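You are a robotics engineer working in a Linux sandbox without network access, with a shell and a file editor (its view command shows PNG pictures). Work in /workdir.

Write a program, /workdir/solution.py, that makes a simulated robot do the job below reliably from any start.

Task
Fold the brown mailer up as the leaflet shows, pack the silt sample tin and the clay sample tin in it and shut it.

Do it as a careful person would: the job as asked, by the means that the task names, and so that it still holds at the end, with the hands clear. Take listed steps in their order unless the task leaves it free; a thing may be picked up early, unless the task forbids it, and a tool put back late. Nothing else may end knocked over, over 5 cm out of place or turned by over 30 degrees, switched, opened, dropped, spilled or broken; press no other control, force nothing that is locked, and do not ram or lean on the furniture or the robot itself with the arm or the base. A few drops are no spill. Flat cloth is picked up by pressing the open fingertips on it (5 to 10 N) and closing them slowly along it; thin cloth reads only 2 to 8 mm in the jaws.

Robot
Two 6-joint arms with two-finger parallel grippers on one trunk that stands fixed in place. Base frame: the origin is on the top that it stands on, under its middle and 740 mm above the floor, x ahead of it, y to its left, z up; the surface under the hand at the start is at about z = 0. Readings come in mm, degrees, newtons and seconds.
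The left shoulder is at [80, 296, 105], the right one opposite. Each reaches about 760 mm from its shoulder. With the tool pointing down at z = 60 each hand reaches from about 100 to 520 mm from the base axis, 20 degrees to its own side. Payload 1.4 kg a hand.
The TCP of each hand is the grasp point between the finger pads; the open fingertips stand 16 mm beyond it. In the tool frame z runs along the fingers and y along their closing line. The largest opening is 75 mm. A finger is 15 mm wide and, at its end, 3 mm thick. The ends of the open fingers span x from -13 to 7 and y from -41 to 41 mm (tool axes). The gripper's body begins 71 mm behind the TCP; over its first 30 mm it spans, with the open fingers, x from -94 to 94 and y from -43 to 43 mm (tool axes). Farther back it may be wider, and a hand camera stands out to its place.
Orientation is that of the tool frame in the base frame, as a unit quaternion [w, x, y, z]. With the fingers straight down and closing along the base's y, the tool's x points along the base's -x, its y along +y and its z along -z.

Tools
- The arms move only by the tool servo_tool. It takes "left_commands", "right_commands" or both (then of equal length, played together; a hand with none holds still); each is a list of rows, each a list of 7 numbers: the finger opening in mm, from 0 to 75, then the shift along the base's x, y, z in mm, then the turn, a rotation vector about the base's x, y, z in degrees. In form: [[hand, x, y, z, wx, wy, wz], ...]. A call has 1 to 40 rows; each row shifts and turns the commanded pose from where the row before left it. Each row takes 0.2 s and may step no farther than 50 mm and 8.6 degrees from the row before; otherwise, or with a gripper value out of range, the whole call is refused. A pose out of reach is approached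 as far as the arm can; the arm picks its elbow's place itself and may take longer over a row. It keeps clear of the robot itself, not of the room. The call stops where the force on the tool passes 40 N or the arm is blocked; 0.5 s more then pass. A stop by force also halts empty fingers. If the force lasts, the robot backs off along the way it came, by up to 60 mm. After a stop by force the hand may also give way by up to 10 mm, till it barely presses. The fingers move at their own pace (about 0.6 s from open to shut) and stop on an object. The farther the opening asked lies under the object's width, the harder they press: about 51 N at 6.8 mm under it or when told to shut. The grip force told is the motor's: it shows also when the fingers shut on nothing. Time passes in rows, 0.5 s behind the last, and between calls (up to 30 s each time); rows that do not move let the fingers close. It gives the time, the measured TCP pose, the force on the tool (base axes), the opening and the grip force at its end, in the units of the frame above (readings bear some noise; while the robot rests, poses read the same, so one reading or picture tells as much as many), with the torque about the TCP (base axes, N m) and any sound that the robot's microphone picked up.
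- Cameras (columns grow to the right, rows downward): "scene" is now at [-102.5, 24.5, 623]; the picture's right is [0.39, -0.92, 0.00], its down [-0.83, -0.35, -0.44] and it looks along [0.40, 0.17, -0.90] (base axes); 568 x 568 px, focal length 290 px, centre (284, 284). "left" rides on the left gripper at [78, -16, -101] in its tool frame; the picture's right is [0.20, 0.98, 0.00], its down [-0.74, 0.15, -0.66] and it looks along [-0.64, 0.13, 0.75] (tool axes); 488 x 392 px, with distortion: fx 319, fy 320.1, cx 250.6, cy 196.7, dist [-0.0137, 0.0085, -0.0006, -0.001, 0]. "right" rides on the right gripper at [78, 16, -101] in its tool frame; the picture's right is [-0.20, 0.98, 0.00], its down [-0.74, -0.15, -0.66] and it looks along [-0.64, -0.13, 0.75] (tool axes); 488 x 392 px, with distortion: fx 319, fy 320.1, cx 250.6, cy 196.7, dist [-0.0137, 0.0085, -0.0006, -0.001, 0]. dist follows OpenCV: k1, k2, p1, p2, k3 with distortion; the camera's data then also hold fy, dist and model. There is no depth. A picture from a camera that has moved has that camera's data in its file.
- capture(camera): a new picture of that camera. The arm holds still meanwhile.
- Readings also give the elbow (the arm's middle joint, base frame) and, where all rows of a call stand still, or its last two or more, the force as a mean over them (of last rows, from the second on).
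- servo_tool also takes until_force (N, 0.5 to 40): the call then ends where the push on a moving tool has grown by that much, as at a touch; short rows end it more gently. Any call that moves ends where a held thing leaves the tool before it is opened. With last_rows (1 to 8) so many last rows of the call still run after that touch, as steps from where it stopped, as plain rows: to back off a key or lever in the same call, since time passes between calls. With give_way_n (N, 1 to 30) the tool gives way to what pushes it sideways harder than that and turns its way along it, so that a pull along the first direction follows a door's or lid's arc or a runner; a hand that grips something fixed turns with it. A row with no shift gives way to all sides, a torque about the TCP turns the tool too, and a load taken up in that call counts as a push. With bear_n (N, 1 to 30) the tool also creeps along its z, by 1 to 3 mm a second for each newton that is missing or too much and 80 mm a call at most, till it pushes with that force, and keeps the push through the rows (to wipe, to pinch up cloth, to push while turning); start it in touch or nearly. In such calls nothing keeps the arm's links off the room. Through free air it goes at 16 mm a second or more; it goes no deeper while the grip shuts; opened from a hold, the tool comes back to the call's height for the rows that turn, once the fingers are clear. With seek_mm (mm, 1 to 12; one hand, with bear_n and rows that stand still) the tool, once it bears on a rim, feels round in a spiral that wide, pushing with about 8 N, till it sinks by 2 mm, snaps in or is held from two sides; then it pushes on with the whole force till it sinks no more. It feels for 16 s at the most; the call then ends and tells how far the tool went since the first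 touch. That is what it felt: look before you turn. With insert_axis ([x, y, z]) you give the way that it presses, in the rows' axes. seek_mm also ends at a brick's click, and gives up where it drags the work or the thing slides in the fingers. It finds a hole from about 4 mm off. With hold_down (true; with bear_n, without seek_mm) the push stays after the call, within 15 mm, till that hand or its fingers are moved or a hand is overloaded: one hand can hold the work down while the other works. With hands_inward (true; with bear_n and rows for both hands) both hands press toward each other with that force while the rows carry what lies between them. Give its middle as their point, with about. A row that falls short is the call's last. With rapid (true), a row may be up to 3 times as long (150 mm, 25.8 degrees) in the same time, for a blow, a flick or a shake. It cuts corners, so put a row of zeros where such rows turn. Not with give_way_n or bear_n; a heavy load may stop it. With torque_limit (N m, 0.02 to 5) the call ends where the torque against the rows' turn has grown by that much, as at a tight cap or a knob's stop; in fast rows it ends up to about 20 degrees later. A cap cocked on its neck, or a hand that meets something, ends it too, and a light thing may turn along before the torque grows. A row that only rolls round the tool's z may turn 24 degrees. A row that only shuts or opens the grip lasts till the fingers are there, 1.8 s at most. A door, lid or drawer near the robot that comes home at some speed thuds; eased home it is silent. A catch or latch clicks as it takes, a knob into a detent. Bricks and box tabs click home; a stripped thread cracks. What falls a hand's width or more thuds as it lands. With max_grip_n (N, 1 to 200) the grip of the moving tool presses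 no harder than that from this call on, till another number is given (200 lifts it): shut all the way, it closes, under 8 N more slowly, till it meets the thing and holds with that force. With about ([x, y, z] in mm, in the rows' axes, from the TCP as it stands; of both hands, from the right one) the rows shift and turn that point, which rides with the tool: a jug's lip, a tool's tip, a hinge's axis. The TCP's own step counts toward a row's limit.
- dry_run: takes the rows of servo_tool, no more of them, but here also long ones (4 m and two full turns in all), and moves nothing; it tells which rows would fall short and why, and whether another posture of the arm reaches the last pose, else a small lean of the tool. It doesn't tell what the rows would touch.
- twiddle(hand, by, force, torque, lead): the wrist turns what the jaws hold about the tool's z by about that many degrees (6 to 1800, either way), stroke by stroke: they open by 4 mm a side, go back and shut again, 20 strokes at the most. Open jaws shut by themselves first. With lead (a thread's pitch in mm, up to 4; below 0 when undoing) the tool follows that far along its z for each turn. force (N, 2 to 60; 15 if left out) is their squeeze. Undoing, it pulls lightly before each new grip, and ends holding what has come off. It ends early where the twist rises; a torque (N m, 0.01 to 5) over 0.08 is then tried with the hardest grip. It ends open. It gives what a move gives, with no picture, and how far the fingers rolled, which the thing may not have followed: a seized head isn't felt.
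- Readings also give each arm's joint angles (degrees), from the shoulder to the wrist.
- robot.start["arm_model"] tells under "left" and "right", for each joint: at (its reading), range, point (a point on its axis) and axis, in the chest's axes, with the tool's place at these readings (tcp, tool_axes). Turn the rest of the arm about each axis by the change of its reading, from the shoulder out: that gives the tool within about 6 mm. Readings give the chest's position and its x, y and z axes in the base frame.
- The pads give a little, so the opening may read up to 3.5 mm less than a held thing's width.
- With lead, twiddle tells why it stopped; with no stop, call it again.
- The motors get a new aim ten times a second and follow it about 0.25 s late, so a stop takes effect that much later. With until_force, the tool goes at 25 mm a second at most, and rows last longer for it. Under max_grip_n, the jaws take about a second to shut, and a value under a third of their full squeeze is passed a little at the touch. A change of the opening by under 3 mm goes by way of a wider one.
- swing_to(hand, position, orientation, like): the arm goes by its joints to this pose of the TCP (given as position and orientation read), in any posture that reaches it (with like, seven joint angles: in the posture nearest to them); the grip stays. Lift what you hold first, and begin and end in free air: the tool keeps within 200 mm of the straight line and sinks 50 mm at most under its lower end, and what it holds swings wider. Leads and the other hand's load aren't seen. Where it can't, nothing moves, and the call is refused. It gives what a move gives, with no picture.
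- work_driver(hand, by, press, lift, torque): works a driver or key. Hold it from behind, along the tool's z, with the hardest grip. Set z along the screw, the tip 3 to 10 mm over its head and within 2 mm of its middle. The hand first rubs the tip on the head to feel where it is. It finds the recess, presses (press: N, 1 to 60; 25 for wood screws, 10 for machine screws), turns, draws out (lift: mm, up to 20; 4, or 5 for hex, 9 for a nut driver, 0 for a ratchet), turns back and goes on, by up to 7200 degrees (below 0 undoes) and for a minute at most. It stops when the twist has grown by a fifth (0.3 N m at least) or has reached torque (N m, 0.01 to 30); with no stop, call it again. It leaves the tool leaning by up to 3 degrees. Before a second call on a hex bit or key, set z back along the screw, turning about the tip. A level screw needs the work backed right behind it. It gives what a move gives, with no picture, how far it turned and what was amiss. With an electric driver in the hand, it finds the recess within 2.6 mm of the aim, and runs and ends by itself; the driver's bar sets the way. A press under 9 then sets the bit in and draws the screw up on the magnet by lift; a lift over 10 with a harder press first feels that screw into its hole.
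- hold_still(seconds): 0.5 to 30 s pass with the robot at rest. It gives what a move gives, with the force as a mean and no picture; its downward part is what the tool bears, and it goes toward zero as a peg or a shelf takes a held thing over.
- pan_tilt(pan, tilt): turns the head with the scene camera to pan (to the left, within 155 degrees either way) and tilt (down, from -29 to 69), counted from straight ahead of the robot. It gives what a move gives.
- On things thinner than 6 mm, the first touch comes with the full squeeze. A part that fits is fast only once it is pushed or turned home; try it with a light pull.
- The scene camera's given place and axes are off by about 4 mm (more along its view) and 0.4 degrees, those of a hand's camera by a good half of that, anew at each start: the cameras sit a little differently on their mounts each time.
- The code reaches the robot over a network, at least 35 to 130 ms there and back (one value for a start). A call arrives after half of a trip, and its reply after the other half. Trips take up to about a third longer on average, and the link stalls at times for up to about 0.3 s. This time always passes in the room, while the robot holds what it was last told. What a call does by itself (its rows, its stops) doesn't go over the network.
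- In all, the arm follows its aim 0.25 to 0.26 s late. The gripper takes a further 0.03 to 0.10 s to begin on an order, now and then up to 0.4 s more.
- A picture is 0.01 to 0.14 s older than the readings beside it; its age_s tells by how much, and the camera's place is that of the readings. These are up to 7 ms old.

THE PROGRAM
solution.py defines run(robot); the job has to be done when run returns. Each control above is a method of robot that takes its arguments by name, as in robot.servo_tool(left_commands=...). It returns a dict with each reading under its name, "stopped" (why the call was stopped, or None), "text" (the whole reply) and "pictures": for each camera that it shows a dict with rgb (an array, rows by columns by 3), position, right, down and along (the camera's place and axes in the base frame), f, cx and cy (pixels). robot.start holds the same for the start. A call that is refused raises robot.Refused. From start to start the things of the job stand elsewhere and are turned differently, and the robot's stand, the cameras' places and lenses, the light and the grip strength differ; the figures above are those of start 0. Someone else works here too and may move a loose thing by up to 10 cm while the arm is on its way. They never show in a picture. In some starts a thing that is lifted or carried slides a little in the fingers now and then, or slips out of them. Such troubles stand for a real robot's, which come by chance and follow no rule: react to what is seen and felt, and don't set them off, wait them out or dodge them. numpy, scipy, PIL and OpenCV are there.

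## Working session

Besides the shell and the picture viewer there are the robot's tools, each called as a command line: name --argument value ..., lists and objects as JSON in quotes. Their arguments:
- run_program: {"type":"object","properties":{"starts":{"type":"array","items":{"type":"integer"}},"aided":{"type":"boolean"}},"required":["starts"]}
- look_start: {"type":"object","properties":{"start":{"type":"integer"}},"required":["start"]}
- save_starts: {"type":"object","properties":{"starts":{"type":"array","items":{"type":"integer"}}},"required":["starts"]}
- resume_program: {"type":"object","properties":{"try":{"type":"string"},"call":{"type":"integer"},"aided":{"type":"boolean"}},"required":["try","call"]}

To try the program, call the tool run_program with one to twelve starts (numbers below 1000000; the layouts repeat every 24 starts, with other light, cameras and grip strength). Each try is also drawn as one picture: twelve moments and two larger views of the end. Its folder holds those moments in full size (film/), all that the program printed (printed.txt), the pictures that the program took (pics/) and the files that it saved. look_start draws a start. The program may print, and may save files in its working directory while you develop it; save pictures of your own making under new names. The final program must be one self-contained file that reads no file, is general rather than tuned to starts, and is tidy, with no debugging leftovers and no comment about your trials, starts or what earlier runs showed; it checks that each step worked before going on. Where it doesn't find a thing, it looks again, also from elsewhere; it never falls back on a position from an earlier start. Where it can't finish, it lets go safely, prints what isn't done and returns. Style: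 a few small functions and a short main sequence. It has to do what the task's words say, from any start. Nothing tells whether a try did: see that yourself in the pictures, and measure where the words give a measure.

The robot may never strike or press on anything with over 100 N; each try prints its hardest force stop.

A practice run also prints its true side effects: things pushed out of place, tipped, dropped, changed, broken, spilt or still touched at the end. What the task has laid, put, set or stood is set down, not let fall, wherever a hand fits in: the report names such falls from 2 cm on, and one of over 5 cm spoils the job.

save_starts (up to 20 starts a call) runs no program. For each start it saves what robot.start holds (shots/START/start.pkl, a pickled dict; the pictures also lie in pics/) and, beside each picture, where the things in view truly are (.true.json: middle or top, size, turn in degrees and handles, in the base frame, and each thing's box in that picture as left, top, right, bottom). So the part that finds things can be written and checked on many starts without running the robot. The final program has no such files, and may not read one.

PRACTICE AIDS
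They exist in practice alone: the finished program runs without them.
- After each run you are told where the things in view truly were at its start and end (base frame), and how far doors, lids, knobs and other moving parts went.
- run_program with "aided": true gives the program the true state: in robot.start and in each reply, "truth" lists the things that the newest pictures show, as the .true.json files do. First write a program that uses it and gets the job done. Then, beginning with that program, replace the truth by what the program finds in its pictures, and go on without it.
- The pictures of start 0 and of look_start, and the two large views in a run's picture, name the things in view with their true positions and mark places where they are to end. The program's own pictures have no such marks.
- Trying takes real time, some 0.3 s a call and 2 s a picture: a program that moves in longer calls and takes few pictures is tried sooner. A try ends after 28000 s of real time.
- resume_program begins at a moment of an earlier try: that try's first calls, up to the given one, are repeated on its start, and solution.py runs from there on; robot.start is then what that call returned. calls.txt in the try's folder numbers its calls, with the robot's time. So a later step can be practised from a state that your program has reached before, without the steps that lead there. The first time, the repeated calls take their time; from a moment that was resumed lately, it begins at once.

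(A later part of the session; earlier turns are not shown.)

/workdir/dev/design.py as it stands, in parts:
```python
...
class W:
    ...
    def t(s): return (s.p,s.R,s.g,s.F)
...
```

```bash
cd /workdir; cat dev/kin.py dev/lib.py dev/cam.py
```

```text
import numpy as np
from scipy.spatial.transform import Rotation as Rot
def q2R(q): return Rot.from_quat([q[1],q[2],q[3],q[0]]).as_matrix()
def rot(axis,deg):
    a=np.asarray(axis,float); return Rot.from_rotvec(a/np.linalg.norm(a)*np.radians(deg)).as_matrix()
def unit(a):
    a=np.asarray(a,float); return a/np.linalg.norm(a)
X,Y,Z=np.eye(3)
SIDE={'left':1,'right':-1}
L1,L2,A2=264.0,252.24,13.76
L3=73.5; TOFF=np.array([44.2,0,166.5])
LO=np.array([-148,-88,2,-88,2,-118.]); HI=np.array([173,118,175,88,178,118.])
def frames(h,q):
    """q: six joint readings. returns joint points, axes, tcp, R"""
    s=SIDE[h]
    R=rot(Z,-s*q[0]); p0=np.array([60,300*s,64.]); P=[p0];A=[-s*Z]
    p=p0+R@np.array([20,0,41.]); P.append(p);A.append(R@Y)
    R1=R@rot(Y,q[1]); p=p+R1@Z*L1; P.append(p);A.append(R@Y)
    R2=R1@rot(Y,q[2]); p=p+R2@rot(Y,-A2)@Z*L2; P.append(p);A.append(R@Y)
    R3=R2@rot(Y,q[3]); p=p+R3@Z*L3; P.append(p);A.append(-s*R3@X)
    R4=R3@rot(X,-s*(q[4]-90)); P.append(p);A.append(-s*R4@Z)
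    R5=R4@rot(Z,-s*q[5])
    return np.array(P),np.array(A),p+R5@TOFF,R5
def fk(h,q): return frames(h,q)[2:]
def ik(h,p,R):
    s=SIDE[h]; W=p-R@TOFF; d=W[:2]-[60,300*s]; yaw=np.degrees(np.arctan2(d[1],d[0]))
    Rl=rot(Z,-yaw)@R; z=Rl[:,2]
    a=np.degrees(np.arcsin(np.clip(-z[1],-1,1))); pit=np.degrees(np.arctan2(z[0],z[2]))
    if pit<-45: pit+=360
    M=(rot(Y,pit)@rot(X,a)).T@Rl; roll=np.degrees(np.arctan2(M[1,0],M[0,0]))
    r=np.hypot(*d)-20-L3*np.sin(np.radians(pit)); zz=W[2]-105-L3*np.cos(np.radians(pit))
    D=np.hypot(r,zz); c=(D*D-L1*L1-L2*L2)/(2*L1*L2)
    e=np.arccos(np.clip(c,-1,1))
    sh=np.degrees(np.arctan2(r,zz)-np.arctan2(L2*np.sin(e),L1+L2*np.cos(e)))
    el=np.degrees(e)+A2
    q=np.array([-s*yaw,sh,el,pit-sh-el,90-s*a,-s*roll])
    m=min((q-LO).min(),(HI-q).min())
    if c>0.97: m=min(m,(0.97-c)*100)
    return q,m
def six(j): j=np.array(j,float); return j[[0,1,3,4,5,6]]
def tool(z,x):
    z=unit(z); x=np.asarray(x,float); x=unit(x-z*(x@z)); return np.column_stack([x,np.cross(z,x),z])
CAMP={'left':np.array([78,-16,-101.]),'right':np.array([78,16,-101.])}
import pickle, os, sys, time
from kin import *
np.set_printoptions(precision=1,suppress=True,linewidth=200)
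H=('left','right')
def rv(R): return Rot.from_matrix(R).as_rotvec(degrees=True)
def Rv(v): return Rot.from_rotvec(v,degrees=True).as_matrix()
CAMR={}
for h,s in SIDE.items():
    al=unit([-0.643,0.133*s,0.754]); ri=unit([0.202*s,0.979,0]); ri=unit(ri-al*(ri@al))
    CAMR[h]=np.column_stack([ri,np.cross(al,ri),al])
def look(h,eye,target,up=Z):
    """tool pose for camera at eye, looking at target; picture's down ~ up"""
    al=unit(np.array(target,float)-eye); dn=unit(np.array(up,float)-al*(al@up)); C=np.column_stack([np.cross(dn,al),dn,al])
    R=C@CAMR[h].T
    return np.array(eye,float)-R@CAMP[h],R
class Bot:
    def __init__(s,robot,resume=None):
        s.robot=robot; s.r=robot.start; s.log=[]; s.n=0; s.truth={}
        s.cmd={h:s.pose(h) for h in H}; s.grip={h:75. for h in H}; s.mem={}
        if resume:
            st=pickle.load(open(f'/workdir/runs/{resume[0]}/log.pkl','rb'))
            e=[e for e in st if e['n']==resume[1]][-1]
            s.cmd=e['cmd']; s.grip=e['grip']; s.n=e['n']; s.mem=e['mem']; s.truth=e['known']
        s.keep('start',robot.start)
    def keep(s,name,r):
        if 'clock' in r: s.r=r
        for t in r.get('truth',{}).get('things',[]) if isinstance(r.get('truth'),dict) else r.get('truth',[]): s.truth[t['name'].replace('brown mailer ','')]=t
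        e={k:v for k,v in r.items() if k not in('pictures',)}
        e['cams']={c:{a:b for a,b in p.items() if a!='rgb'} for c,p in r.get('pictures',{}).items()}
        e.update(n=s.n,name=name,cmd=dict(s.cmd),grip=dict(s.grip),mem=dict(s.mem),known=dict(s.truth),state={k:v for k,v in s.r.items() if k[:4] in('left','righ')}); s.log.append(e)
    def save(s): pickle.dump(s.log,open('log.pkl','wb'))
    def call(s,name,**kw):
        r=getattr(s.robot,name)(**kw); s.n+=1; s.keep(name,r); return r
    def pose(s,h): return np.array(s.r[h+'_position'],float),q2R(s.r[h+'_orientation'])
    def q(s,h): return six(s.r[h+'_joint angles'])
    def force(s,h): return np.array(s.r[h+'_wrist_force'])
    def snap(s,c): return s.call('capture',camera=c)['pictures'][c]
    def play(s,paths,**kw):
        """paths: {hand:[(p,R,grip)]}, one row each"""
        n=max(len(v) for v in paths.values())
        for i in range(0,n,40):
            rows={}
            for h,v in paths.items():
                rows[h+'_commands']=out=[]
                for k in range(i,min(n,i+40)):
                    p,R,g=v[min(k,len(v)-1)]; p0,R0=s.cmd[h]
                    out.append([float(g),*map(float,p-p0),*map(float,rv(R@R0.T))]); s.cmd[h]=(np.array(p,float),R); s.grip[h]=g
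            r=s.call('servo_tool',**rows,**kw)
            odd=[l for l in r['text'].split('\n') if not l.startswith(('left_','right_','clock','chest','head','left joints allow','right joints allow','stops so far'))]
            if odd or r['stopped']: print('   !',s.n,[l[:150] for l in odd])
            if r['stopped'] or any('short' in l for l in odd):
                for h in (H if r['stopped'] else paths): s.cmd[h]=s.pose(h)
                s.log[-1]['cmd']=dict(s.cmd)
                if 'held thing' in (r['stopped'] or ''):
                    k=i+int(r['stopped'].split('row ')[1].split()[0])-1; hs=list(paths)
                    return s.play({h:s.line(h,[paths[h][min(k,len(paths[h])-1)]])[:]+paths[h][k+1:] for h in hs},**kw)
                if not kw.get('until_force'): raise RuntimeError('blocked')
                return False
        return True
    def line(s,h,way,step=25,turn=7):
        out=[]; p0,R0=s.cmd[h]; g0=s.grip[h]
        for w in way:
            p=np.array(w[0],float); R=w[1] if len(w)>1 and w[1] is not None else R0; g=w[2] if len(w)>2 else g0
            v=rv(R@R0.T); n=max(1,int(np.ceil(max(np.linalg.norm(p-p0)/step,np.linalg.norm(v)/turn))))
            out+=[(p0+(p-p0)*k/n,Rv(v*k/n)@R0,g) for k in range(1,n+1)]; p0,R0,g0=p,R,g
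        return out
    def go(s,h,way,step=25,turn=7,**kw): return s.play({h:s.line(h,way,step,turn)},**kw)
    def jline(s,h,p,R,g=None,step=35,turn=7.5):
        q0=ik(h,*s.cmd[h])[0]; q1,m=ik(h,p,R); g=s.grip[h] if g is None else g
        if m<0: print('   unreachable',h,p,q1,m)
        n=1
        while True:
            P=[fk(h,q0+(q1-q0)*k/n) for k in range(n+1)]
            if all(np.linalg.norm(a[0]-b[0])<step and np.linalg.norm(rv(a[1]@b[1].T))<turn for a,b in zip(P,P[1:])): break
            n+=1
        return [(a[0],a[1],g) for a in P[1:]]
    def jgo(s,h,p,R,g=None): return s.play({h:s.jline(h,np.array(p,float),R,g)})
    def show(s,h,tag=''):
        p,R=s.pose(h); print(f'{s.n} {tag} {h[0]} p',p,'err',p-s.cmd[h][0],rv(R@s.cmd[h][1].T),'F',s.force(h),'gap',s.r[h+'_finger_gap'])
    def angles(s,r=None,only=None):
        t=(r or s.log[-1]).get('truth',[]); t=t.get('things',[]) if isinstance(t,dict) else t
        ab=lambda n:''.join(w[0] for w in n.split()[2:])
        print(' ',' '.join(f"{ab(x['name'])}={x['now']:.0f}" for x in sorted(t,key=lambda x:x['name']) if 'now' in x and (ab(x['name']) in only if only else abs(x['now'])>.5)),*[f"@{x['centre'][0]:.0f},{x['centre'][1]:.0f},{x['centre'][2]:.0f} {x['yaw']:.0f} t{x['tilt']}" for x in t if x['name']=='brown mailer'])
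def runner(f,resume=None):
    def run(robot):
        b=Bot(robot,resume)
        try: f(b)
        except RuntimeError as e: print('MOCK FAIL',e,[l.lineno for l in __import__('traceback').extract_tb(e.__traceback__)])
        finally:
            b.save()
    return run
DOWN=np.diag([-1.,1,-1])
import cv2, json, pickle, glob
from lib import *
def proj(c,P):
    P=np.atleast_2d(P)-np.array(c['position']); x=P@c['right']; y=P@c['down']; z=P@c['along']; x=x/z;y=y/z
    if 'dist' in c:
        k1,k2,p1,p2,k3=c['dist']; r=x*x+y*y; d=1+k1*r+k2*r*r+k3*r**3
        x,y=x*d+2*p1*x*y+p2*(r+2*x*x),y*d+p1*(r+2*y*y)+2*p2*x*y
    return np.column_stack([c['f']*x+c['cx'],c.get('fy',c['f'])*y+c['cy']])
def loadrun(n,st="*"):
    d=glob.glob(f'/workdir/runs/{n:03d}_start{st}')[0]; L=pickle.load(open(d+'/log.pkl','rb'))
    fs=[f for f in sorted(glob.glob(d+'/pics/*.png'),key=lambda f:int(f.split('/')[-1].split('_')[0])) if '/000_' not in f]
    caps=[e for e in L if e['name']=='capture']
    for e,f in zip(caps,fs[-len(caps):]):
        e['cam']=list(e['cams'])[0]; e['c']=dict(e['cams'][e['cam']]); e['c']['rgb']=cv2.imread(f)[:,:,::-1].copy(); e['file']=f
    return L,caps
def epose(e,h): return np.array(e['state'][h+'_position']),q2R(e['state'][h+'_orientation'])
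def warp(c,o,a,b,ar,br,k=4):
    A,B=np.meshgrid(np.arange(ar[0],ar[1],1/k),np.arange(br[0],br[1],1/k))
    P=o+A[...,None]*a+B[...,None]*b; uv=proj(c,P.reshape(-1,3)).reshape(*A.shape,2).astype(np.float32)
    return cv2.remap(c['rgb'],uv[...,0],uv[...,1],cv2.INTER_CUBIC)
def grid(im,ar,br,k,step=10,col=(0,255,255)):
    o=im.copy()
    for a in range(int(np.ceil(ar[0]/step))*step,ar[1],step):
        x=int((a-ar[0])*k); cv2.line(o,(x,0),(x,o.shape[0]),col,1)
    for a in range(int(np.ceil(br[0]/step))*step,br[1],step):
        x=int((a-br[0])*k); cv2.line(o,(0,x),(o.shape[1],x),col,1)
    o=cv2.addWeighted(o,.25,im,.75,0)
    for a in range(int(np.ceil(ar[0]/step/2))*step*2,ar[1],step*2): cv2.putText(o,str(a),(int((a-ar[0])*k),12),0,.4,(255,0,0))
    for a in range(int(np.ceil(br[0]/step/2))*step*2,br[1],step*2): cv2.putText(o,str(a),(0,int((a-br[0])*k)),0,.4,(255,0,0))
    return o
def out(im,f='/tmp/m.png'): cv2.imwrite(f,im[:,:,::-1])
```

```bash
cd /workdir; cat dev/cal.py dev/card.py dev/coll.py dev/flat.py
```

```text
from flat import *
def grav(h,q):
    P,A,p,R=frames(h,q)
    M=[((P[1]+P[2])/2,1.4,1),((P[2]+P[3])/2,1.0,2),((P[3]+P[4])/2,.45,3),(P[4]+R[:,2]*20,.4,4),(P[4]+R[:,2]*90+R[:,0]*10,.7,5)]
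    return np.array([sum(np.cross(c-P[j],-Z*m*9.81e-3)@A[j] for c,m,k in M if k>=j) for j in range(6)])
def true_tool(h,p,R,th):
    q=ik(h,p,R)[0]; p0,R0=fk(h,q+th[:6]+np.r_[0,th[17:21],0]*grav(h,q)); B=Rv(np.r_[th[15:17],0]); o=np.array([60,300*SIDE[h],0])
    return o+th[12:15]+B@(p0-o),B@R0
def true_cam(h,c,p,R,th):
    pt,Rt=true_tool(h,p,R,th); d=dict(c); d['position']=pt+Rt@(R.T@(np.array(c['position'])-p)+th[6:9]); T=Rt@Rv(th[9:12])@R.T
    for k in('right','down','along'): d[k]=T@c[k]
    return d,T
def read_for(h,p,R,th):
    a,A=p,R
    for _ in range(4):
        t,T=true_tool(h,a,A,th); a=a+p-t; A=R@T.T@A
    return a,A
if __name__=='__main__':
    D=pickle.load(open('/tmp/D.pkl','rb')); TH={}
    for h in H:
        E=[d for d in D if d['h']==h and d['n']>60 and d['st']==18]
        def f(th):
            o=[]
            for d in E:
                c,T=true_cam(h,d['c'],*epose(d,h),th); o.append(np.linalg.cholesky(np.linalg.inv(d['cov'])).T@(np.r_[c['position']-d['c']['position'],rv(T)]-d['x']))
            return np.r_[np.concatenate(o)/4,(th-np.r_[np.zeros(17),.1,.1,.6,.6])/np.r_[[3]*6,[2]*3,[.3]*3,[8]*3,1,1,.1,.1,.3,.5]]
        TH[h]=least_squares(f,np.zeros(21),method='lm').x; print(TH[h])
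    pickle.dump(TH,open('/workdir/dev/th18.pkl','wb'))
from coll import *
# name: parent, hinge point, outward direction, polygon
PAN={'b':(None,None,None,[(-88,-54),(88,-54),(88,54),(-88,54)]),
'fw':('b',(0,-54),(0,-1),[(-85,-108.5),(85,-108.5),(85,-54),(-85,-54)]),
'bw':('b',(0,54),(0,1),[(-85,54),(85,54),(85,109),(-85,109)]),
'l':('bw',(0,108.9),(0,1),[(-77,109),(77,109),(77,213.6),(-77,213.6)]),
'tf':('l',(0,213.6),(0,1),[(-72,213.6),(72,213.6),(72,245),(56,262),(-56,262),(-72,245)])}
for k,s in (('l',-1),('r',1)):
    m=lambda P,t=1:[(s*u,t*v) for u,v in P][::s*t]
    ear=[(85,56),(133,56),(133,90),(109,105),(85,106.5)]
    PAN.update({k+'fe':('fw',(85*s,0),(s,0),m(ear,-1)),k+'be':('bw',(85*s,0),(s,0),m(ear)),k+'lw':('l',(77*s,0),(s,0),m([(77,109.5),(95,119),(120,152),(120,186),(77,205)])),
     k+'ow':('b',(88.3*s,0),(s,0),m([(88.3,-54.3),(143.3,-54.3),(143.3,54.3),(88.3,54.3)])),k+'wt':(k+'ow',(143.3*s,0),(s,0),m([(143.3,-50.5),(150.2,-50.5),(150.2,50.5),(143.3,50.5)])),
     k+'iw':(k+'wt',(150.2*s,0),(s,0),m([(150.2,-50.5),(202,-48),(202,48),(150.2,50.5)]))})
def panels(A):
    T={'b':(np.eye(3),np.zeros(3))}
    for n,(par,c,d,_) in PAN.items():
        if par: c=np.array([*c,1.5]); R=rot(np.cross([*d,0],Z),A.get(n,0)); Rp,tp=T[par]; T[n]=(Rp@R,tp+Rp@(c-R@c))
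    return T
def sdf(P,A,skip=()):
    out={}
    for n,(R,t) in panels(A).items():
        if n in skip: continue
        L=(P-t)@R; V=np.array(PAN[n][3],float); E=np.roll(V,-1,0)-V; D=L[:,None,:2]-V; s=np.clip((D*E).sum(2)/(E*E).sum(1),0,1)
        d=np.linalg.norm(D-s[...,None]*E,axis=2).min(1); d[(E[:,0]*D[...,1]-E[:,1]*D[...,0]>=0).all(1)]=0
        out[n]=np.hypot(d,L[:,2]-1.5)-1.5
    return out
import functools
@functools.cache
def cloud(h,g):
    """points and radii of the hand in the tool frame"""
    P=[]
    for z in np.arange(14,-63,-6.):
        x0=np.interp(-z,[-14,11,50,62],[-4.5,-28,-55,-70]); t=np.interp(-z,[-14,11,50,62],[2.6,7,22,25])
        P+=[(x,y*(g/2+k),z,0) for x in np.linspace(x0,6.5,int((6.5-x0)/8)+2) for y in(1,-1) for k in(0,t)]
    P+=[(x,y,z,0) for x in np.linspace(-94,7,13) for y in np.linspace(-43,43,11) for z in(-62,-74,-85)]
    S=np.array([(-44,0,-100,30),(-44,0,-135,32),(-44,0,-166,35),(86,-18,-110,20),(65,-15,-108,10),(45,-12,-108,10),(25,-10,-108,10),(5,-8,-108,10)],float); S[:,1]*=SIDE[h]
    return np.r_[np.array(P),S]
def clear(h,p,R,g,A,skip=(),tipfree=22):
    """p,R: tcp in the mailer frame"""
    C=cloud(h,g); C=C[C[:,2]<14-tipfree]; P=p+C[:,:3]@R.T; D=sdf(P,A,skip); D['table']=P[:,2]
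    return {n:((d-C[:,3]).min(),C[(d-C[:,3]).argmin(),:3].round().astype(int).tolist()) for n,d in D.items()}
if __name__=='__main__': print(np.c_[LK,SF].round()[LK>=4], MF[:5].round())
from lib import *
def links(h,q):
    s=SIDE[h]; R=rot(Z,-s*q[0]); p=np.array([60,300*s,105.])+R@[20,0,0]; R1=R@rot(Y,q[1]); p2=p+R1@Z*L1; R2=R1@rot(Y,q[2]); p3=p2+R2@rot(Y,-A2)@Z*L2
    R3=R2@rot(Y,q[3]); p4=p3+R3@Z*L3; R4=R3@rot(X,-s*(q[4]-90)); R5=R4@rot(Z,-s*q[5]); M=np.diag([1,s,1.])
    return np.array([[60,300*s,0],p,p,p2,p3,p4,p4+R5@TOFF]),np.array([M,R@M,R1@M,R2@M,R3@M,R4@M,R5@M])
S0=[(0,0,0,20,45),(0,0,-60,-10,35),(0,0,60,-10,35),(0,0,0,55,40),(1,0,0,0,50)]+[(2,0,0,z,36) for z in (50,100,150,200)]+[(2,0,0,264,50),(3,-50,0,10,42)]+[(3,-60,0,z,33) for z in (60,110,160,205)]+[(4,0,0,0,42),(4,-20,0,35,35),(4,-65,0,73,35),(4,-40,0,73,35),(5,0,0,0,35),(5,0,0,35,32)]+[(6,-44,0,-100,33),(6,-75,20,-68,24),(6,-75,-20,-68,24),(6,-15,20,-68,24),(6,-15,-20,-68,24),(6,-45,0,-45,22),(6,-15,0,-38,22),(6,-12,0,-12,15),(6,0,0,8,8),(6,86,-18,-110,22),(6,45,-12,-108,10),(6,10,-8,-108,10)]
S0=np.array(S0,float); LK=S0[:,0].astype(int)
MAST=np.array([(0,0,25,42)]+[(-z*.2,0,z,27) for z in range(70,600,40)],float)
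OWN=np.array([[a>=4 and b<=2 for b in LK] for a in LK]); MOV=LK>=2
def spheres(h,q,S):
    P,R=links(h,q); return P[LK]+np.einsum('nij,nj->ni',R[LK],S[:,:3])
try: SF,MF=pickle.load(open('/workdir/dev/coll.pkl','rb'))
except Exception: pass
def gaps(Q):
    C={h:spheres(h,q,SF) for h,q in Q.items()}; d=lambda a,ra,b,rb:np.linalg.norm(a[:,None]-b[None],axis=2)-ra[:,None]-rb[None]; r=SF[:,3]; o={}
    for h in C: o[h]=min(d(C[h],r,C[h],r)[OWN].min(),d(C[h][MOV],r[MOV],MF[:,:3],MF[:,3]).min())
    if len(C)==2: o['both']=d(C['left'],r,C['right'],r).min()
    return o
if __name__=='__main__':
    import re,glob
    from scipy.optimize import minimize
    from collections import Counter
    D=sum([pickle.load(open(f,'rb')) for f in glob.glob('/workdir/runs/*/dry.pkl')],[]); A=[];why=Counter()
    for Q,q0,t in D:
        n=len(list(Q.values())[0]); f=sorted((int(a),b) for a,b in re.findall(r'\(row (\d+): ([^;]*)',t)); k=f[0][0]-1 if f else n
        if f: why[f[0][1]]+=1
        def add(i,y):
            L=[links(h,Q[h][i] if h in Q else q0[h]) for h in H]; A.append(([l[0] for l in L],[l[1] for l in L],y))
        if f and 'meet' in f[0][1] and k>=7: add(k,-1)
        for i in (k-1,k-3):
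            if i>=6: add(i,1)
    print(why); P=np.array([a[0] for a in A])[:,:,LK]; R=np.array([a[1] for a in A])[:,:,LK]; y=np.array([a[2] for a in A]); n=len(LK); m=len(MAST)
    I,J=np.nonzero(OWN); mi,mj=np.nonzero(np.outer(MOV,np.ones(m))); bi,bj=np.nonzero(np.outer(LK>=2,LK>=0))
    I,J=np.r_[I,I+n,mi,mi+n,bi],np.r_[J,J+n,mj+2*n,mj+2*n,bj+n]
    x0=np.r_[S0[:,1:].ravel(),MAST.ravel()]; N=np.arange(len(y))
    def world(x):
        S=x[:4*n].reshape(n,4); M=x[4*n:].reshape(m,4); C=(P+np.einsum('ahnij,nj->ahni',R,S[:,:3])).reshape(len(y),2*n,3)
        return np.concatenate([C,np.broadcast_to(M[:,:3],(len(y),m,3))],1),np.r_[S[:,3],S[:,3],M[:,3]]
    x=x0.copy()
    for rnd in range(4):
        C,r=world(x); K=np.array([np.argsort(np.linalg.norm(c[I]-c[J],axis=1)-r[I]-r[J])[:14] for c in C]); i,j=I[K],J[K]
        def f(x):
            C,r=world(x); v=C[N[:,None],i]-C[N[:,None],j]; L=np.linalg.norm(v,axis=2); d=L-r[i]-r[j]; w=np.exp(-(d-d.min(1)[:,None])/1.); g=d.min(1)-np.log(w.sum(1)); w/=w.sum(1)[:,None]
            z=-y*g/2.5; wt=np.where(y<0,2,1); l=np.logaddexp(0,z); dg=wt*-y/2.5/(1+np.exp(-z))/(1+l/3); G=np.zeros_like(C); gr=np.zeros(len(r)); u=(dg[:,None]*w)
            np.add.at(G,(N[:,None],i),u[...,None]*v/L[...,None]); np.add.at(G,(N[:,None],j),-u[...,None]*v/L[...,None]); np.add.at(gr,i,-u); np.add.at(gr,j,-u)
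            gS=np.c_[np.einsum('ahnij,ahni->nj',R,G[:,:2*n].reshape(-1,2,n,3)),gr[:n]+gr[n:2*n]]; gM=np.c_[G[:,2*n:].sum(0),gr[2*n:]]; f.g=g
            return (wt*3*np.log1p(l/3)).sum()+((x-x0)**2).sum()/200,np.r_[gS.ravel(),gM.ravel()]+(x-x0)/100
        x=minimize(f,x,jac=True,method='L-BFGS-B',options=dict(maxiter=120)).x; f(x)
        print('hit',np.percentile(f.g[y<0],[50,90,97,100]),'free',np.percentile(f.g[y>0],[0,1,3,10]))
    S=x[:4*n].reshape(n,4); M=x[4*n:].reshape(m,4); pickle.dump((S,M),open('/workdir/dev/coll.pkl','wb')); print(np.c_[LK,S].round().astype(int).tolist(),M.round().astype(int).tolist())
def worst(h,q):
    C=spheres(h,q,SF); r=SF[:,3]; d=np.linalg.norm(C[:,None]-C[None],axis=2)-r[:,None]-r[None]; d[~OWN]=999; i,j=np.unravel_index(d.argmin(),d.shape)
    e=np.linalg.norm(C[:,None]-MF[None,:,:3],axis=2)-r[:,None]-MF[None,:,3]; e[~MOV]=999; k,l=np.unravel_index(e.argmin(),e.shape)
    return ('own',round(d[i,j]),int(i),int(j),'mast',round(e[k,l]),int(k),int(l))
from cam import *
from scipy.optimize import least_squares
from scipy.ndimage import map_coordinates
HALF=[(0,-97.5),(7,-101),(10.5,-108.5),(85,-108.5),(85,-106.5),(109,-105),(133,-90),(133,-60),(130,-56),(85,-56),(85,-54.3),(143,-54.3),(143,-50.5),(202,-48),(202,48),(143,50.5),(143,54.3),(85,54.3),(85,56),(130,56),(133,60),(133,90),(109,105),(85,106.5),(77,109.5),(85,112),(95,119),(108,134),(120,152),(120,186),(77,205),(77,212),(72,213),(72,236),(69,250),(62,258),(52,262),(0,262)]
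def outline(half): return np.array(half+[(-u,v) for u,v in half[-2:0:-1]],float)
def samples(poly,step=4):
    P=[];N=[]
    for a,b in zip(poly,np.roll(poly,-1,0)):
        L=np.linalg.norm(b-a); n=int(round(L/step))
        for k in range(n): P.append(a+(b-a)*(k+.5)/n); N.append(np.array([b[1]-a[1],a[0]-b[0]])/L)
    return np.array(P),np.array(N)
def allsamples(poly):
    P,N=samples(poly,3)
    for a in (1,-1):
        for b in (1,-1):
            q=np.array([(78,17),(78,38.5),(82.5,38.5),(82.5,17)])*[a,b]
            p,n=samples(q if a*b>0 else q[::-1],3); P=np.r_[P,p]; N=np.r_[N,n]
    return P,N
def chroma(rgb):
    f=rgb.astype(np.float32); return f[...,0]-f[...,2]
def moved(c,x):
    R=Rv(x[3:]); d=dict(c); d['position']=np.array(c['position'])+x[:3]
    for k in('right','down','along'): d[k]=R@c[k]
    return d
def fitcam(c,o,Rm,poly,mask):
    ch=cv2.GaussianBlur(chroma(c['rgb']),(0,0),.8); lvl=np.percentile(ch[mask>0],90)
    br=np.clip((ch/lvl-.45)*5,-1,1)*mask
    best=None; k=.5
    T=np.zeros((int(480*k),int(500*k)),np.float32); cv2.fillPoly(T,[np.round((poly+[250,160])*k).astype(np.int32)],1)
    T=T-.7*(cv2.dilate(T,np.ones((25,25)))-T)
    for a in range(-8,9,2):
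        R=rot(Z,a)@Rm; w=warp({**c,'rgb':br.astype(np.float32)},o+3*Z,R[:,0],R[:,1],(-290,290),(-200,360),k)
        m=cv2.matchTemplate(w,T,cv2.TM_CCORR); _,v,_,l=cv2.minMaxLoc(m)
        if best is None or v>best[0]: best=(v,a,R@np.array([l[0]/k-40,l[1]/k-40,0]))
    _,a,t=best; R=rot(Z,-a); x=np.r_[o+R@(np.array(c['position'])-o-t)-c['position'],0,0,-a]
    P,N=allsamples(poly); W=o+np.c_[P,np.full(len(P),3.)]@Rm.T; NW=np.c_[N,np.zeros(len(P))]@Rm.T; TW=np.cross(Z,NW)
    for w in (20,14,10,6,4,3):
        d=moved(c,x); uv=proj(d,W); t=proj(d,W+TW)-uv; n=np.c_[t[:,1],-t[:,0]]; n/=np.linalg.norm(n,axis=1)[:,None]
        n*=np.sign(((proj(d,W+NW)-uv)*n).sum(1))[:,None]
        s=np.arange(-w-2,w+2.01,.5); G=uv[:,None]+n[:,None]*s[None,:,None]
        v=map_coordinates(ch,[G[...,1],G[...,0]],order=1); ok=map_coordinates(mask,[G[...,1],G[...,0]],order=0).min(1)>0
        g=(v[:,:-4]-v[:,4:]); j=g[:,1:-1].argmax(1)+1; I=np.arange(len(j)); g0,g1,g2=g[I,j-1],g[I,j],g[I,j+1]
        off=s[j+2]+.5*np.clip(.5*(g0-g2)/np.minimum(g0-2*g1+g2,-1e-6),-1,1); ok&=(g1>.25*lvl)&((W-d['position'])@d['along']>30)
        tgt=(uv+n*off[:,None])[ok]; n=n[ok]; Wk=W[ok]
        f=lambda x:np.r_[((proj(moved(c,x),Wk)-tgt)*n).sum(1),x*.02]
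        r=least_squares(f,x,loss='cauchy',f_scale=max(.5,w/6)); x=r.x
    cov=np.linalg.inv(r.jac.T@r.jac)
    global LAST; LAST=(np.nonzero(ok)[0],r.fun[:-6]/np.linalg.norm(proj(d,Wk+NW[ok])-proj(d,Wk),axis=1))
    return x,ok.sum(),np.median(np.abs(r.fun[:-6])),cov
def gripmask(C,h):
    m=np.median([chroma(e['c']['rgb']) for e in C if e['cam']==h],0); m=np.percentile([chroma(e['c']['rgb']) for e in C if e['cam']==h],90,axis=0)
    return cv2.erode((m>25).astype(np.uint8),np.ones((7,7)))
```

```bash
cd /workdir; cat dev/exp.py; wc -c dev/design.py
```

```text
from cal import *
TIP=np.array([1.,0,14.2])
KP=np.array([250,330,330,17,17,9.])
class Ex:
    """fingertip poses in the mailer's frame"""
    def __init__(s,b,th='th18'):
        s.b=b; s.th=pickle.load(open(f'/workdir/dev/{th}.pkl','rb')); s.sync()
    def sync(s,expect=None):
        if expect and 'Mock' in type(s.b.robot).__name__: s.b.truth['brown mailer']=dict(centre=expect[:2],yaw=expect[2])
        T=s.b.truth; m=T['brown mailer']; s.o=np.array([*m['centre'][:2],0.]); s.R=rot(Z,m['yaw'])
    def cmd(s,h,p,R,g=0,F=None):
        R=s.R@R; a,A=read_for(h,s.o+s.R@np.array(p,float)-R@TIP,R,s.th[h]); a=a+s.b.mem.get('bias'+h,0)
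        q,m=ik(h,a,A)
        if m<0: raise RuntimeError(f'unreachable {h} {p} {q}')
        if F is not None:
            P,Ax,_,_=frames(h,q); t=a+A@TIP; a,A=fk(h,q+np.degrees((np.cross(t-P,s.R@np.array(F,float))*Ax).sum(1)/1000/KP))
        return a,A,g
    def tip(s,h):
        p,R=true_tool(h,*s.b.pose(h),s.th[h]); return s.R.T@(p+R@TIP-s.o)
    def to(s,h,p,R,g=0,settle=True):
        s.b.mem['bias'+h]=0; s.b.jgo(h,*s.cmd(h,p,R,g))
        if settle:
            e=s.R@(np.array(p)-s.tip(h))
            if 0.8<np.linalg.norm(e)<8: s.b.mem['bias'+h]=e; s.b.go(h,[s.cmd(h,p,R,g)])
    def path(s,h,way,step=10,**kw): return s.b.go(h,[s.cmd(h,*w) for w in way],step,**kw)
    def both(s,ways,step=10,**kw): return s.b.play({h:s.b.line(h,[s.cmd(h,*w) for w in way],step) for h,way in ways.items()},**kw)
    def show(s,h,tag=''):
        print(s.b.n,tag,h[0],s.tip(h),'F',s.spring(h),end=''); s.b.angles(only=s.only)
    only=None
    def spring(s,h):
        p,R=s.b.pose(h); q=ik(h,p,R)[0]; P,A,_,_=frames(h,q); J=np.cross(A,p+R@TIP-P)/1000; d=np.radians(ik(h,*s.b.cmd[h])[0]-q)
        return s.R.T@np.linalg.lstsq(J/KP[:,None],d)[0]
def ori(cam_az,lean=0,side=0):
    """camera side towards azimuth; lean: tip turned towards the camera side; side: roll about the tool's x"""
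    return rot(Z,cam_az+180)@DOWN@rot(Y,lean)@rot(X,side)
def touch(x,h,p,R,g=0,F=4,z0=9):
    """lower in 1.5 mm steps until the force has grown by F"""
    p=np.array(p,float); p[2]=z0; x.to(h,p+[0,0,6],R,g); x.path(h,[(p,R,g)]); f0=x.b.force(h)[2]
    for k in range(14):
        p[2]-=1.5; x.path(h,[(p,R,g)]); f=x.b.force(h)[2]-f0
        if f>F-1.5: break
    x.show(h,'touch'); return p

def aim(az,lean,roll):
    """wrist towards azimuth az, leaning from the vertical; roll 0: camera under, 90: camera at azimuth az+90"""
    return rot(Z,az)@rot(Y,lean)@rot(Z,roll+180)@DOWN
def floor(x,h,p,R,g=0,z0=6):
    """finds the height at which the tip touches"""
    p=np.array([p[0],p[1],z0],float); x.to(h,p+[0,0,8],R,g); x.path(h,[(p,R,g)]); ax=R[:,2]/-R[2,2]
    for k in range(10):
        p=p+ax*1.5; x.path(h,[(p,R,g)]); f=x.spring(h)@R[:,2]
        if f>4: break
    z=x.tip(h)[2]+.06*f; x.show(h,f'floor {z:.1f}'); x.path(h,[(p-ax*4,R,g)]); return z
def settle(x,h,p,R,g=0,n=3,tol=.5,F=None):
    for k in range(n):
        x.path(h,[(p,R,g,F)],3); e=np.array(p)-x.tip(h)
        if abs(e[2])<tol and np.linalg.norm(e)<2.5*tol: break
        x.b.mem['bias'+h]=x.b.mem['bias'+h]+x.R@e*.8
def pin(x,h,p,R,N=14,z=3,via=35):
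    p=np.array([p[0],p[1],z],float); ax=R[:,2]
    x.to(h,p+[0,0,via],R); x.path(h,[(p+[0,0,5],R)]); d=0
    for k in range(4):
        x.path(h,[(p+ax*d,R,0,ax*N*.5)],4); f=x.spring(h)@ax
        if f>N-2 or 'Mock' in str(x.b.robot): break
        d+=min(4,(N-f)/2.2)
    x.show(h,'pin')
def chain(o,t,ov):
    """point on the outer face of the inner wall"""
    d=lambda a:np.array([np.cos(np.radians(a)),0,np.sin(np.radians(a))])
    return np.array([88.3,0,1.5])+55*d(o)+7*d(o+t/2)+(52-ov)*d(o+t)+1.5*d(o+t-90)
def mock(x): return 'Mock' in type(x.b.robot).__name__
def land(x,pts,z=0,deep=4.5,g=0):
    """pts {h:(uv,R)}: lowers the tips from 6 mm over the surface; returns the height at which each touches"""
    x.both({h:[([*p,z+6],R,g)] for h,(p,R) in pts.items()},15)
    for h,(p,R) in pts.items(): x.b.mem['bias'+h]=x.b.mem['bias'+h]+x.R@(np.array([*p,z+6])-x.tip(h))*[.7,.7,0]
    for d in (deep,deep+3):
        x.both({h:[(np.array([*p,z])+R[:,2]*d,R,g)] for h,(p,R) in pts.items()},3)
        if all(x.spring(h)@R[:,2]>4.5 for h,(p,R) in pts.items()): break
    out={h:z if mock(x) else x.tip(h)[2]+.06*(x.spring(h)@R[:,2])*-R[2,2] for h,(p,R) in pts.items()}
    for h in pts: x.show(h,f'land {out[h]:.1f}')
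    return out
def hover(x,pts,z=50):
    for h in pts: x.b.mem['bias'+h]=0
    x.b.play({h:x.b.jline(h,*x.cmd(h,[*p,z],R,0)) for h,(p,R) in pts.items()})
def drag(x,goal,pts,N=5):
    hover(x,pts); zs=land(x,pts,3); F=[0,0,-N]
    Rg=x.R.T@rot(Z,goal[2]); og=x.R.T@(np.array([*goal[:2],0])-x.o); S={h:x.tip(h) for h in pts}
    G={h:og+Rg@[*S[h][:2],zs[h]] for h in pts}; C=dict(G); a=rv(Rg)[2]
    x.both({h:[(og*t+rot(Z,a*t)@[*S[h][:2],zs[h]],pts[h][1],0,F) for t in np.linspace(0,1,6)] for h in pts},step=6)
    for k in range(2):
        for h in pts: x.show(h); e=G[h]-x.tip(h); e[2]=0; C[h]=C[h]+e*.9*(not mock(x))
        x.both({h:[(C[h],pts[h][1],0,F)] for h in pts},step=4)
    x.both({h:[(G[h],pts[h][1]),(G[h]+[0,0,4],pts[h][1]),(G[h]+[0,0,50],pts[h][1])] for h in pts}); x.b.snap('scene'); x.sync(goal); x.b.angles()
def pin2(x,h,p,R,N=14,z=3):
    zz=land(x,{h:(p,R)},z)[h]; x.path(h,[([*p,zz],R,0,R[:,2]*N)]); x.show(h,'pin')
def choose(x,paths,leans=(0,12),fixed=None):
    """paths {h:[points in mailer frame]} -> {h:R} with the widest margins"""
    import coll
    C={}
    for h,P in paths.items():
        C[h]=[]
        for lean in leans:
            for az in (range(0,360,45) if lean else [0]):
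                for roll in range(0,360,30):
                    R=aim(az,lean,roll); Q=[ik(h,*read_for(h,x.o+x.R@np.array(p,float)-x.R@R@TIP,x.R@R,x.th[h])) for p in P]; m=min(a[1] for a in Q)
                    if m<4: continue
                    g=min(coll.gaps({h:q})[h] for q,_ in Q)
                    if g>6: C[h].append((min(g,m*3,25)-lean*.5,(az,lean,roll),np.array([coll.spheres(h,q,coll.SF) for q,_ in Q])))
    r=coll.SF[:,3]; best=(-99,)
    if len(C)==1:
        (h,c),=C.items(); a=max(c,key=lambda a:a[0]); print(a[:2]); return {h:aim(*a[1])}
    for a in sorted(C['left'],key=lambda a:-a[0]):
        for b in sorted(C['right'],key=lambda a:-a[0]):
            if min(a[0],b[0])<=best[0]: break
            s=min(a[0],b[0],(np.linalg.norm(a[2][:,:,None]-b[2][:,None],axis=3)-r[:,None]-r).min())
            if s>best[0]: best=(s,a[1],b[1])
    print('choose',best); return {'left':aim(*best[1]),'right':aim(*best[2])}
def drag2(x,goal,pts,N=5):
    Rg=x.R.T@rot(Z,goal[2]); og=x.R.T@(np.array([*goal[:2],0])-x.o)
    O=choose(x,{h:[[*p,3],og+Rg@[*p,3]] for h,p in pts.items()}); drag(x,goal,{h:(p,O[h]) for h,p in pts.items()},N)
def ray(az,lean,roll):
    """like aim, but the lean is that of the line from the wrist to the tip"""
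    return aim(az,lean,roll)@rot(Y,-14)
def choose2(x,cands):
    """cands {h:[(cost,tag,[(p,R)..])]} -> best pair"""
    import coll
    C={}
    for h,L in cands.items():
        C[h]=[]
        for cost,tag,way in L:
            Q=[ik(h,*read_for(h,x.o+x.R@np.array(p,float)-x.R@R@TIP,x.R@R,x.th[h])) for p,R in way]; m=min(a[1] for a in Q)
            if m<4: continue
            g=min(coll.gaps({h:q})[h] for q,_ in Q)
            if g>6: C[h].append((min(g,m*3,25)-cost,tag,np.array([coll.spheres(h,q,coll.SF) for q,_ in Q]),way))
    r=coll.SF[:,3]; best=(-99,)
    if len(C)==1:
        (h,c),=C.items(); a=max(c,key=lambda a:a[0]); print(a[:2]); return {h:a[3]}
    for a in sorted(C['left'],key=lambda a:-a[0]):
        for b in sorted(C['right'],key=lambda a:-a[0]):
            if min(a[0],b[0])<=best[0]: break
            s=min(a[0],b[0],(np.linalg.norm(a[2][:,:,None]-b[2][:,None],axis=3)-r[:,None]-r).min())
            if s>best[0]: best=(s,a,b)
    print('choose',best[0],best[1][1],best[2][1]); return {'left':best[1][3],'right':best[2][3]}
def drag3(x,goal,pts,deep=7,lean=22):
    Rg=x.R.T@rot(Z,goal[2]); og=x.R.T@(np.array([*goal[:2],0])-x.o); G={h:og+Rg@[*p,3] for h,p in pts.items()}; a=rv(Rg)[2]
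    m={h:unit(G[h]-[*p,3]) for h,p in pts.items()}; az={h:np.degrees(np.arctan2(v[1],v[0])) for h,v in m.items()}
    W=choose2(x,{h:[(abs(da)*.2,(da,roll),[(w,ray(az[h]+da,lean,roll)) for w in ([*p,0],G[h],[*p,30],G[h]+[0,0,30])]) for da in (0,-30,30) for roll in range(0,360,30)] for h,p in pts.items()})
    O={h:W[h][0][1] for h in pts}; hover(x,{h:(p,O[h]) for h,p in pts.items()},30)
    x.both({h:[([*p,10],O[h]),([*p,3-deep],O[h])] for h,p in pts.items()},8)
    for h in pts: x.show(h)
    x.both({h:[(og*t+rot(Z,a*t)@[*p,3-deep]+m[h]*min(1,t*5)*8,O[h]) for t in np.linspace(0,1,6)] for h,p in pts.items()},step=6)
    for h in pts: x.show(h); print(G[h])
    x.both({h:[(G[h]+[0,0,4],O[h]),(G[h]+[0,0,30],O[h])] for h in pts}); x.b.snap('scene'); x.sync(goal); x.b.angles()
def drag4(x,goal,pts,N=8,lean=10,step=5,ahead=20):
    Rg=x.R.T@rot(Z,goal[2]); og=x.R.T@(np.array([*goal[:2],0])-x.o); G={h:og+Rg@[*p,3] for h,p in pts.items()}; a=rv(Rg)[2]
    m={h:unit(G[h]-[*p,3]) for h,p in pts.items()}; az={h:np.degrees(np.arctan2(v[1],v[0])) for h,v in m.items()}
    W=choose2(x,{h:[(abs(da)*.2,(da,roll),[(w,ray(az[h]+da,lean,roll)) for w in ([*p,0],G[h],[*p,45],G[h]+[0,0,45])]) for da in (0,-30,30) for roll in range(0,360,30)] for h,p in pts.items()})
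    O={h:W[h][0][1] for h in pts}
    x.b.play({h:x.b.jline(h,*x.cmd(h,[*p,45],O[h],0)) for h,p in pts.items()})
    x.both({h:[([*p,7],O[h])] for h,p in pts.items()},12); t0=x.b.r['clock']
    x.b.play({h:[(*x.b.cmd[h],0)]*8 for h in pts},bear_n=N); print(x.b.r['clock']-t0)
    for h in pts: x.show(h); print(x.b.force(h))
    S={h:x.tip(h) for h in pts}
    x.both({h:[(og*t+rot(Z,a*t)@[*p,7]+m[h]*min(1,t*5)*ahead,O[h]) for t in np.linspace(0,1,6)] for h,p in pts.items()},step=step,bear_n=N); print(x.b.r['clock']-t0)
    E={h:x.o+x.R@x.tip(h) for h in pts}
    for h in pts: x.show(h); print(G[h],x.b.force(h))
    x.b.snap('scene'); x.sync(goal)
    for h in pts: print('slip',h,x.R.T@(E[h]-x.o)-S[h])
    x.b.play({h:[(*x.b.cmd[h],0)] for h in pts})
    x.b.play({h:x.b.line(h,[(x.b.cmd[h][0]+[0,0,45],)]) for h in pts}); x.b.snap('scene'); x.sync(goal); x.b.angles()
    for h in pts: print('cmd off',x.b.pose(h)[0]-x.b.cmd[h][0])
40730 dev/design.py
```

```bash
cd /workdir; python3 - <<'E'
import ast
src=open('dev/design.py').read(); t=ast.parse(src); L=src.split('\n')
last={}
for n in t.body:
    if isinstance(n,ast.FunctionDef): last[n.name]=(n.lineno,n.end_lineno)
    else: print('#',n.lineno, '\n'.join(L[n.lineno-1:n.end_lineno])[:200])
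print({k:v for k,v in last.items()})
E
```

```text
# 1 from exp import *
# 2 import coll,card,itertools
# 3 class W:
    """waypoint of one hand: tip place, tool axes, opening, force; A: panel angles then; skip: panels it is meant to touch"""
    def __init__(s,p,R,g=0,F=None,A=None,skip=(),step=6): s.p=np.
# 39 COF=np.array([0,51.5,0])
# 72 READY=np.array([20,-28,112,70,90,0.])
# 210 MX=np.diag([-1.,1,1])
# 275 PARK=[20,0,80,70,90,0]
# 314 _m0=margins
# 369 TRAY=dict(fw=90,bw=89,l=0,tf=0,**{s+k:v for s in 'lr' for k,v in dict(fe=90,be=90,ow=90,wt=81,iw=99,lw=0).items()})
# 438 _wf=wingfork
{'place': (7, 8), 'margins': (315, 323), 'score': (25, 25), 'brief': (26, 26), 'scan': (27, 31), 'D': (32, 32), 'flip': (33, 38), 'run_way': (40, 46), 'reach': (86, 97), 'up': (50, 51), 'push': (52, 60), 'slide': (61, 66), 'do_flip': (67, 68), 'do_pin': (98, 104), 'hi': (71, 71), 'angles_now': (73, 78), 'transit_margin': (79, 85), 'over': (105, 112), 'backway': (113, 119), 'lidpt': (120, 120), 'lidn': (121, 121), 'wingway': (122, 125), 'rearway': (138, 146), 'padoff': (135, 137), 'rearway2': (157, 164), 'lidway': (283, 288), 'prise': (176, 179), 'earway': (180, 187), 'earpt': (188, 190), 'ear': (324, 330), 'rollway': (343, 349), 'mir': (211, 214), 'O': (215, 215), 'lift': (216, 217), 'carry': (250, 252), 'grab': (246, 249), 'tilt': (236, 237), 'let_go': (253, 254), 'tumble': (255, 258), 'move_tin': (289, 291), 'stroke': (292, 293), 'opt': (302, 310), 'nudge': (311, 313), 'wingturn': (331, 335), 'turn': (336, 339), 'S': (340, 340), 'SP': (341, 341), 'oth': (342, 342), 'clickway': (350, 351), 'click': (352, 355), 'withdraw': (356, 357), 'ears': (358, 363), 'side': (364, 368), 'holder': (370, 370), 'wingfork': (439, 440), 'flaproll': (383, 390), 'pack': (453, 459), 'wing': (445, 446), 'vz':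 (406, 406), 'ridge': (407, 407), 'shutway': (421, 429), 'shut': (447, 450), 'packway': (451, 452)}
```

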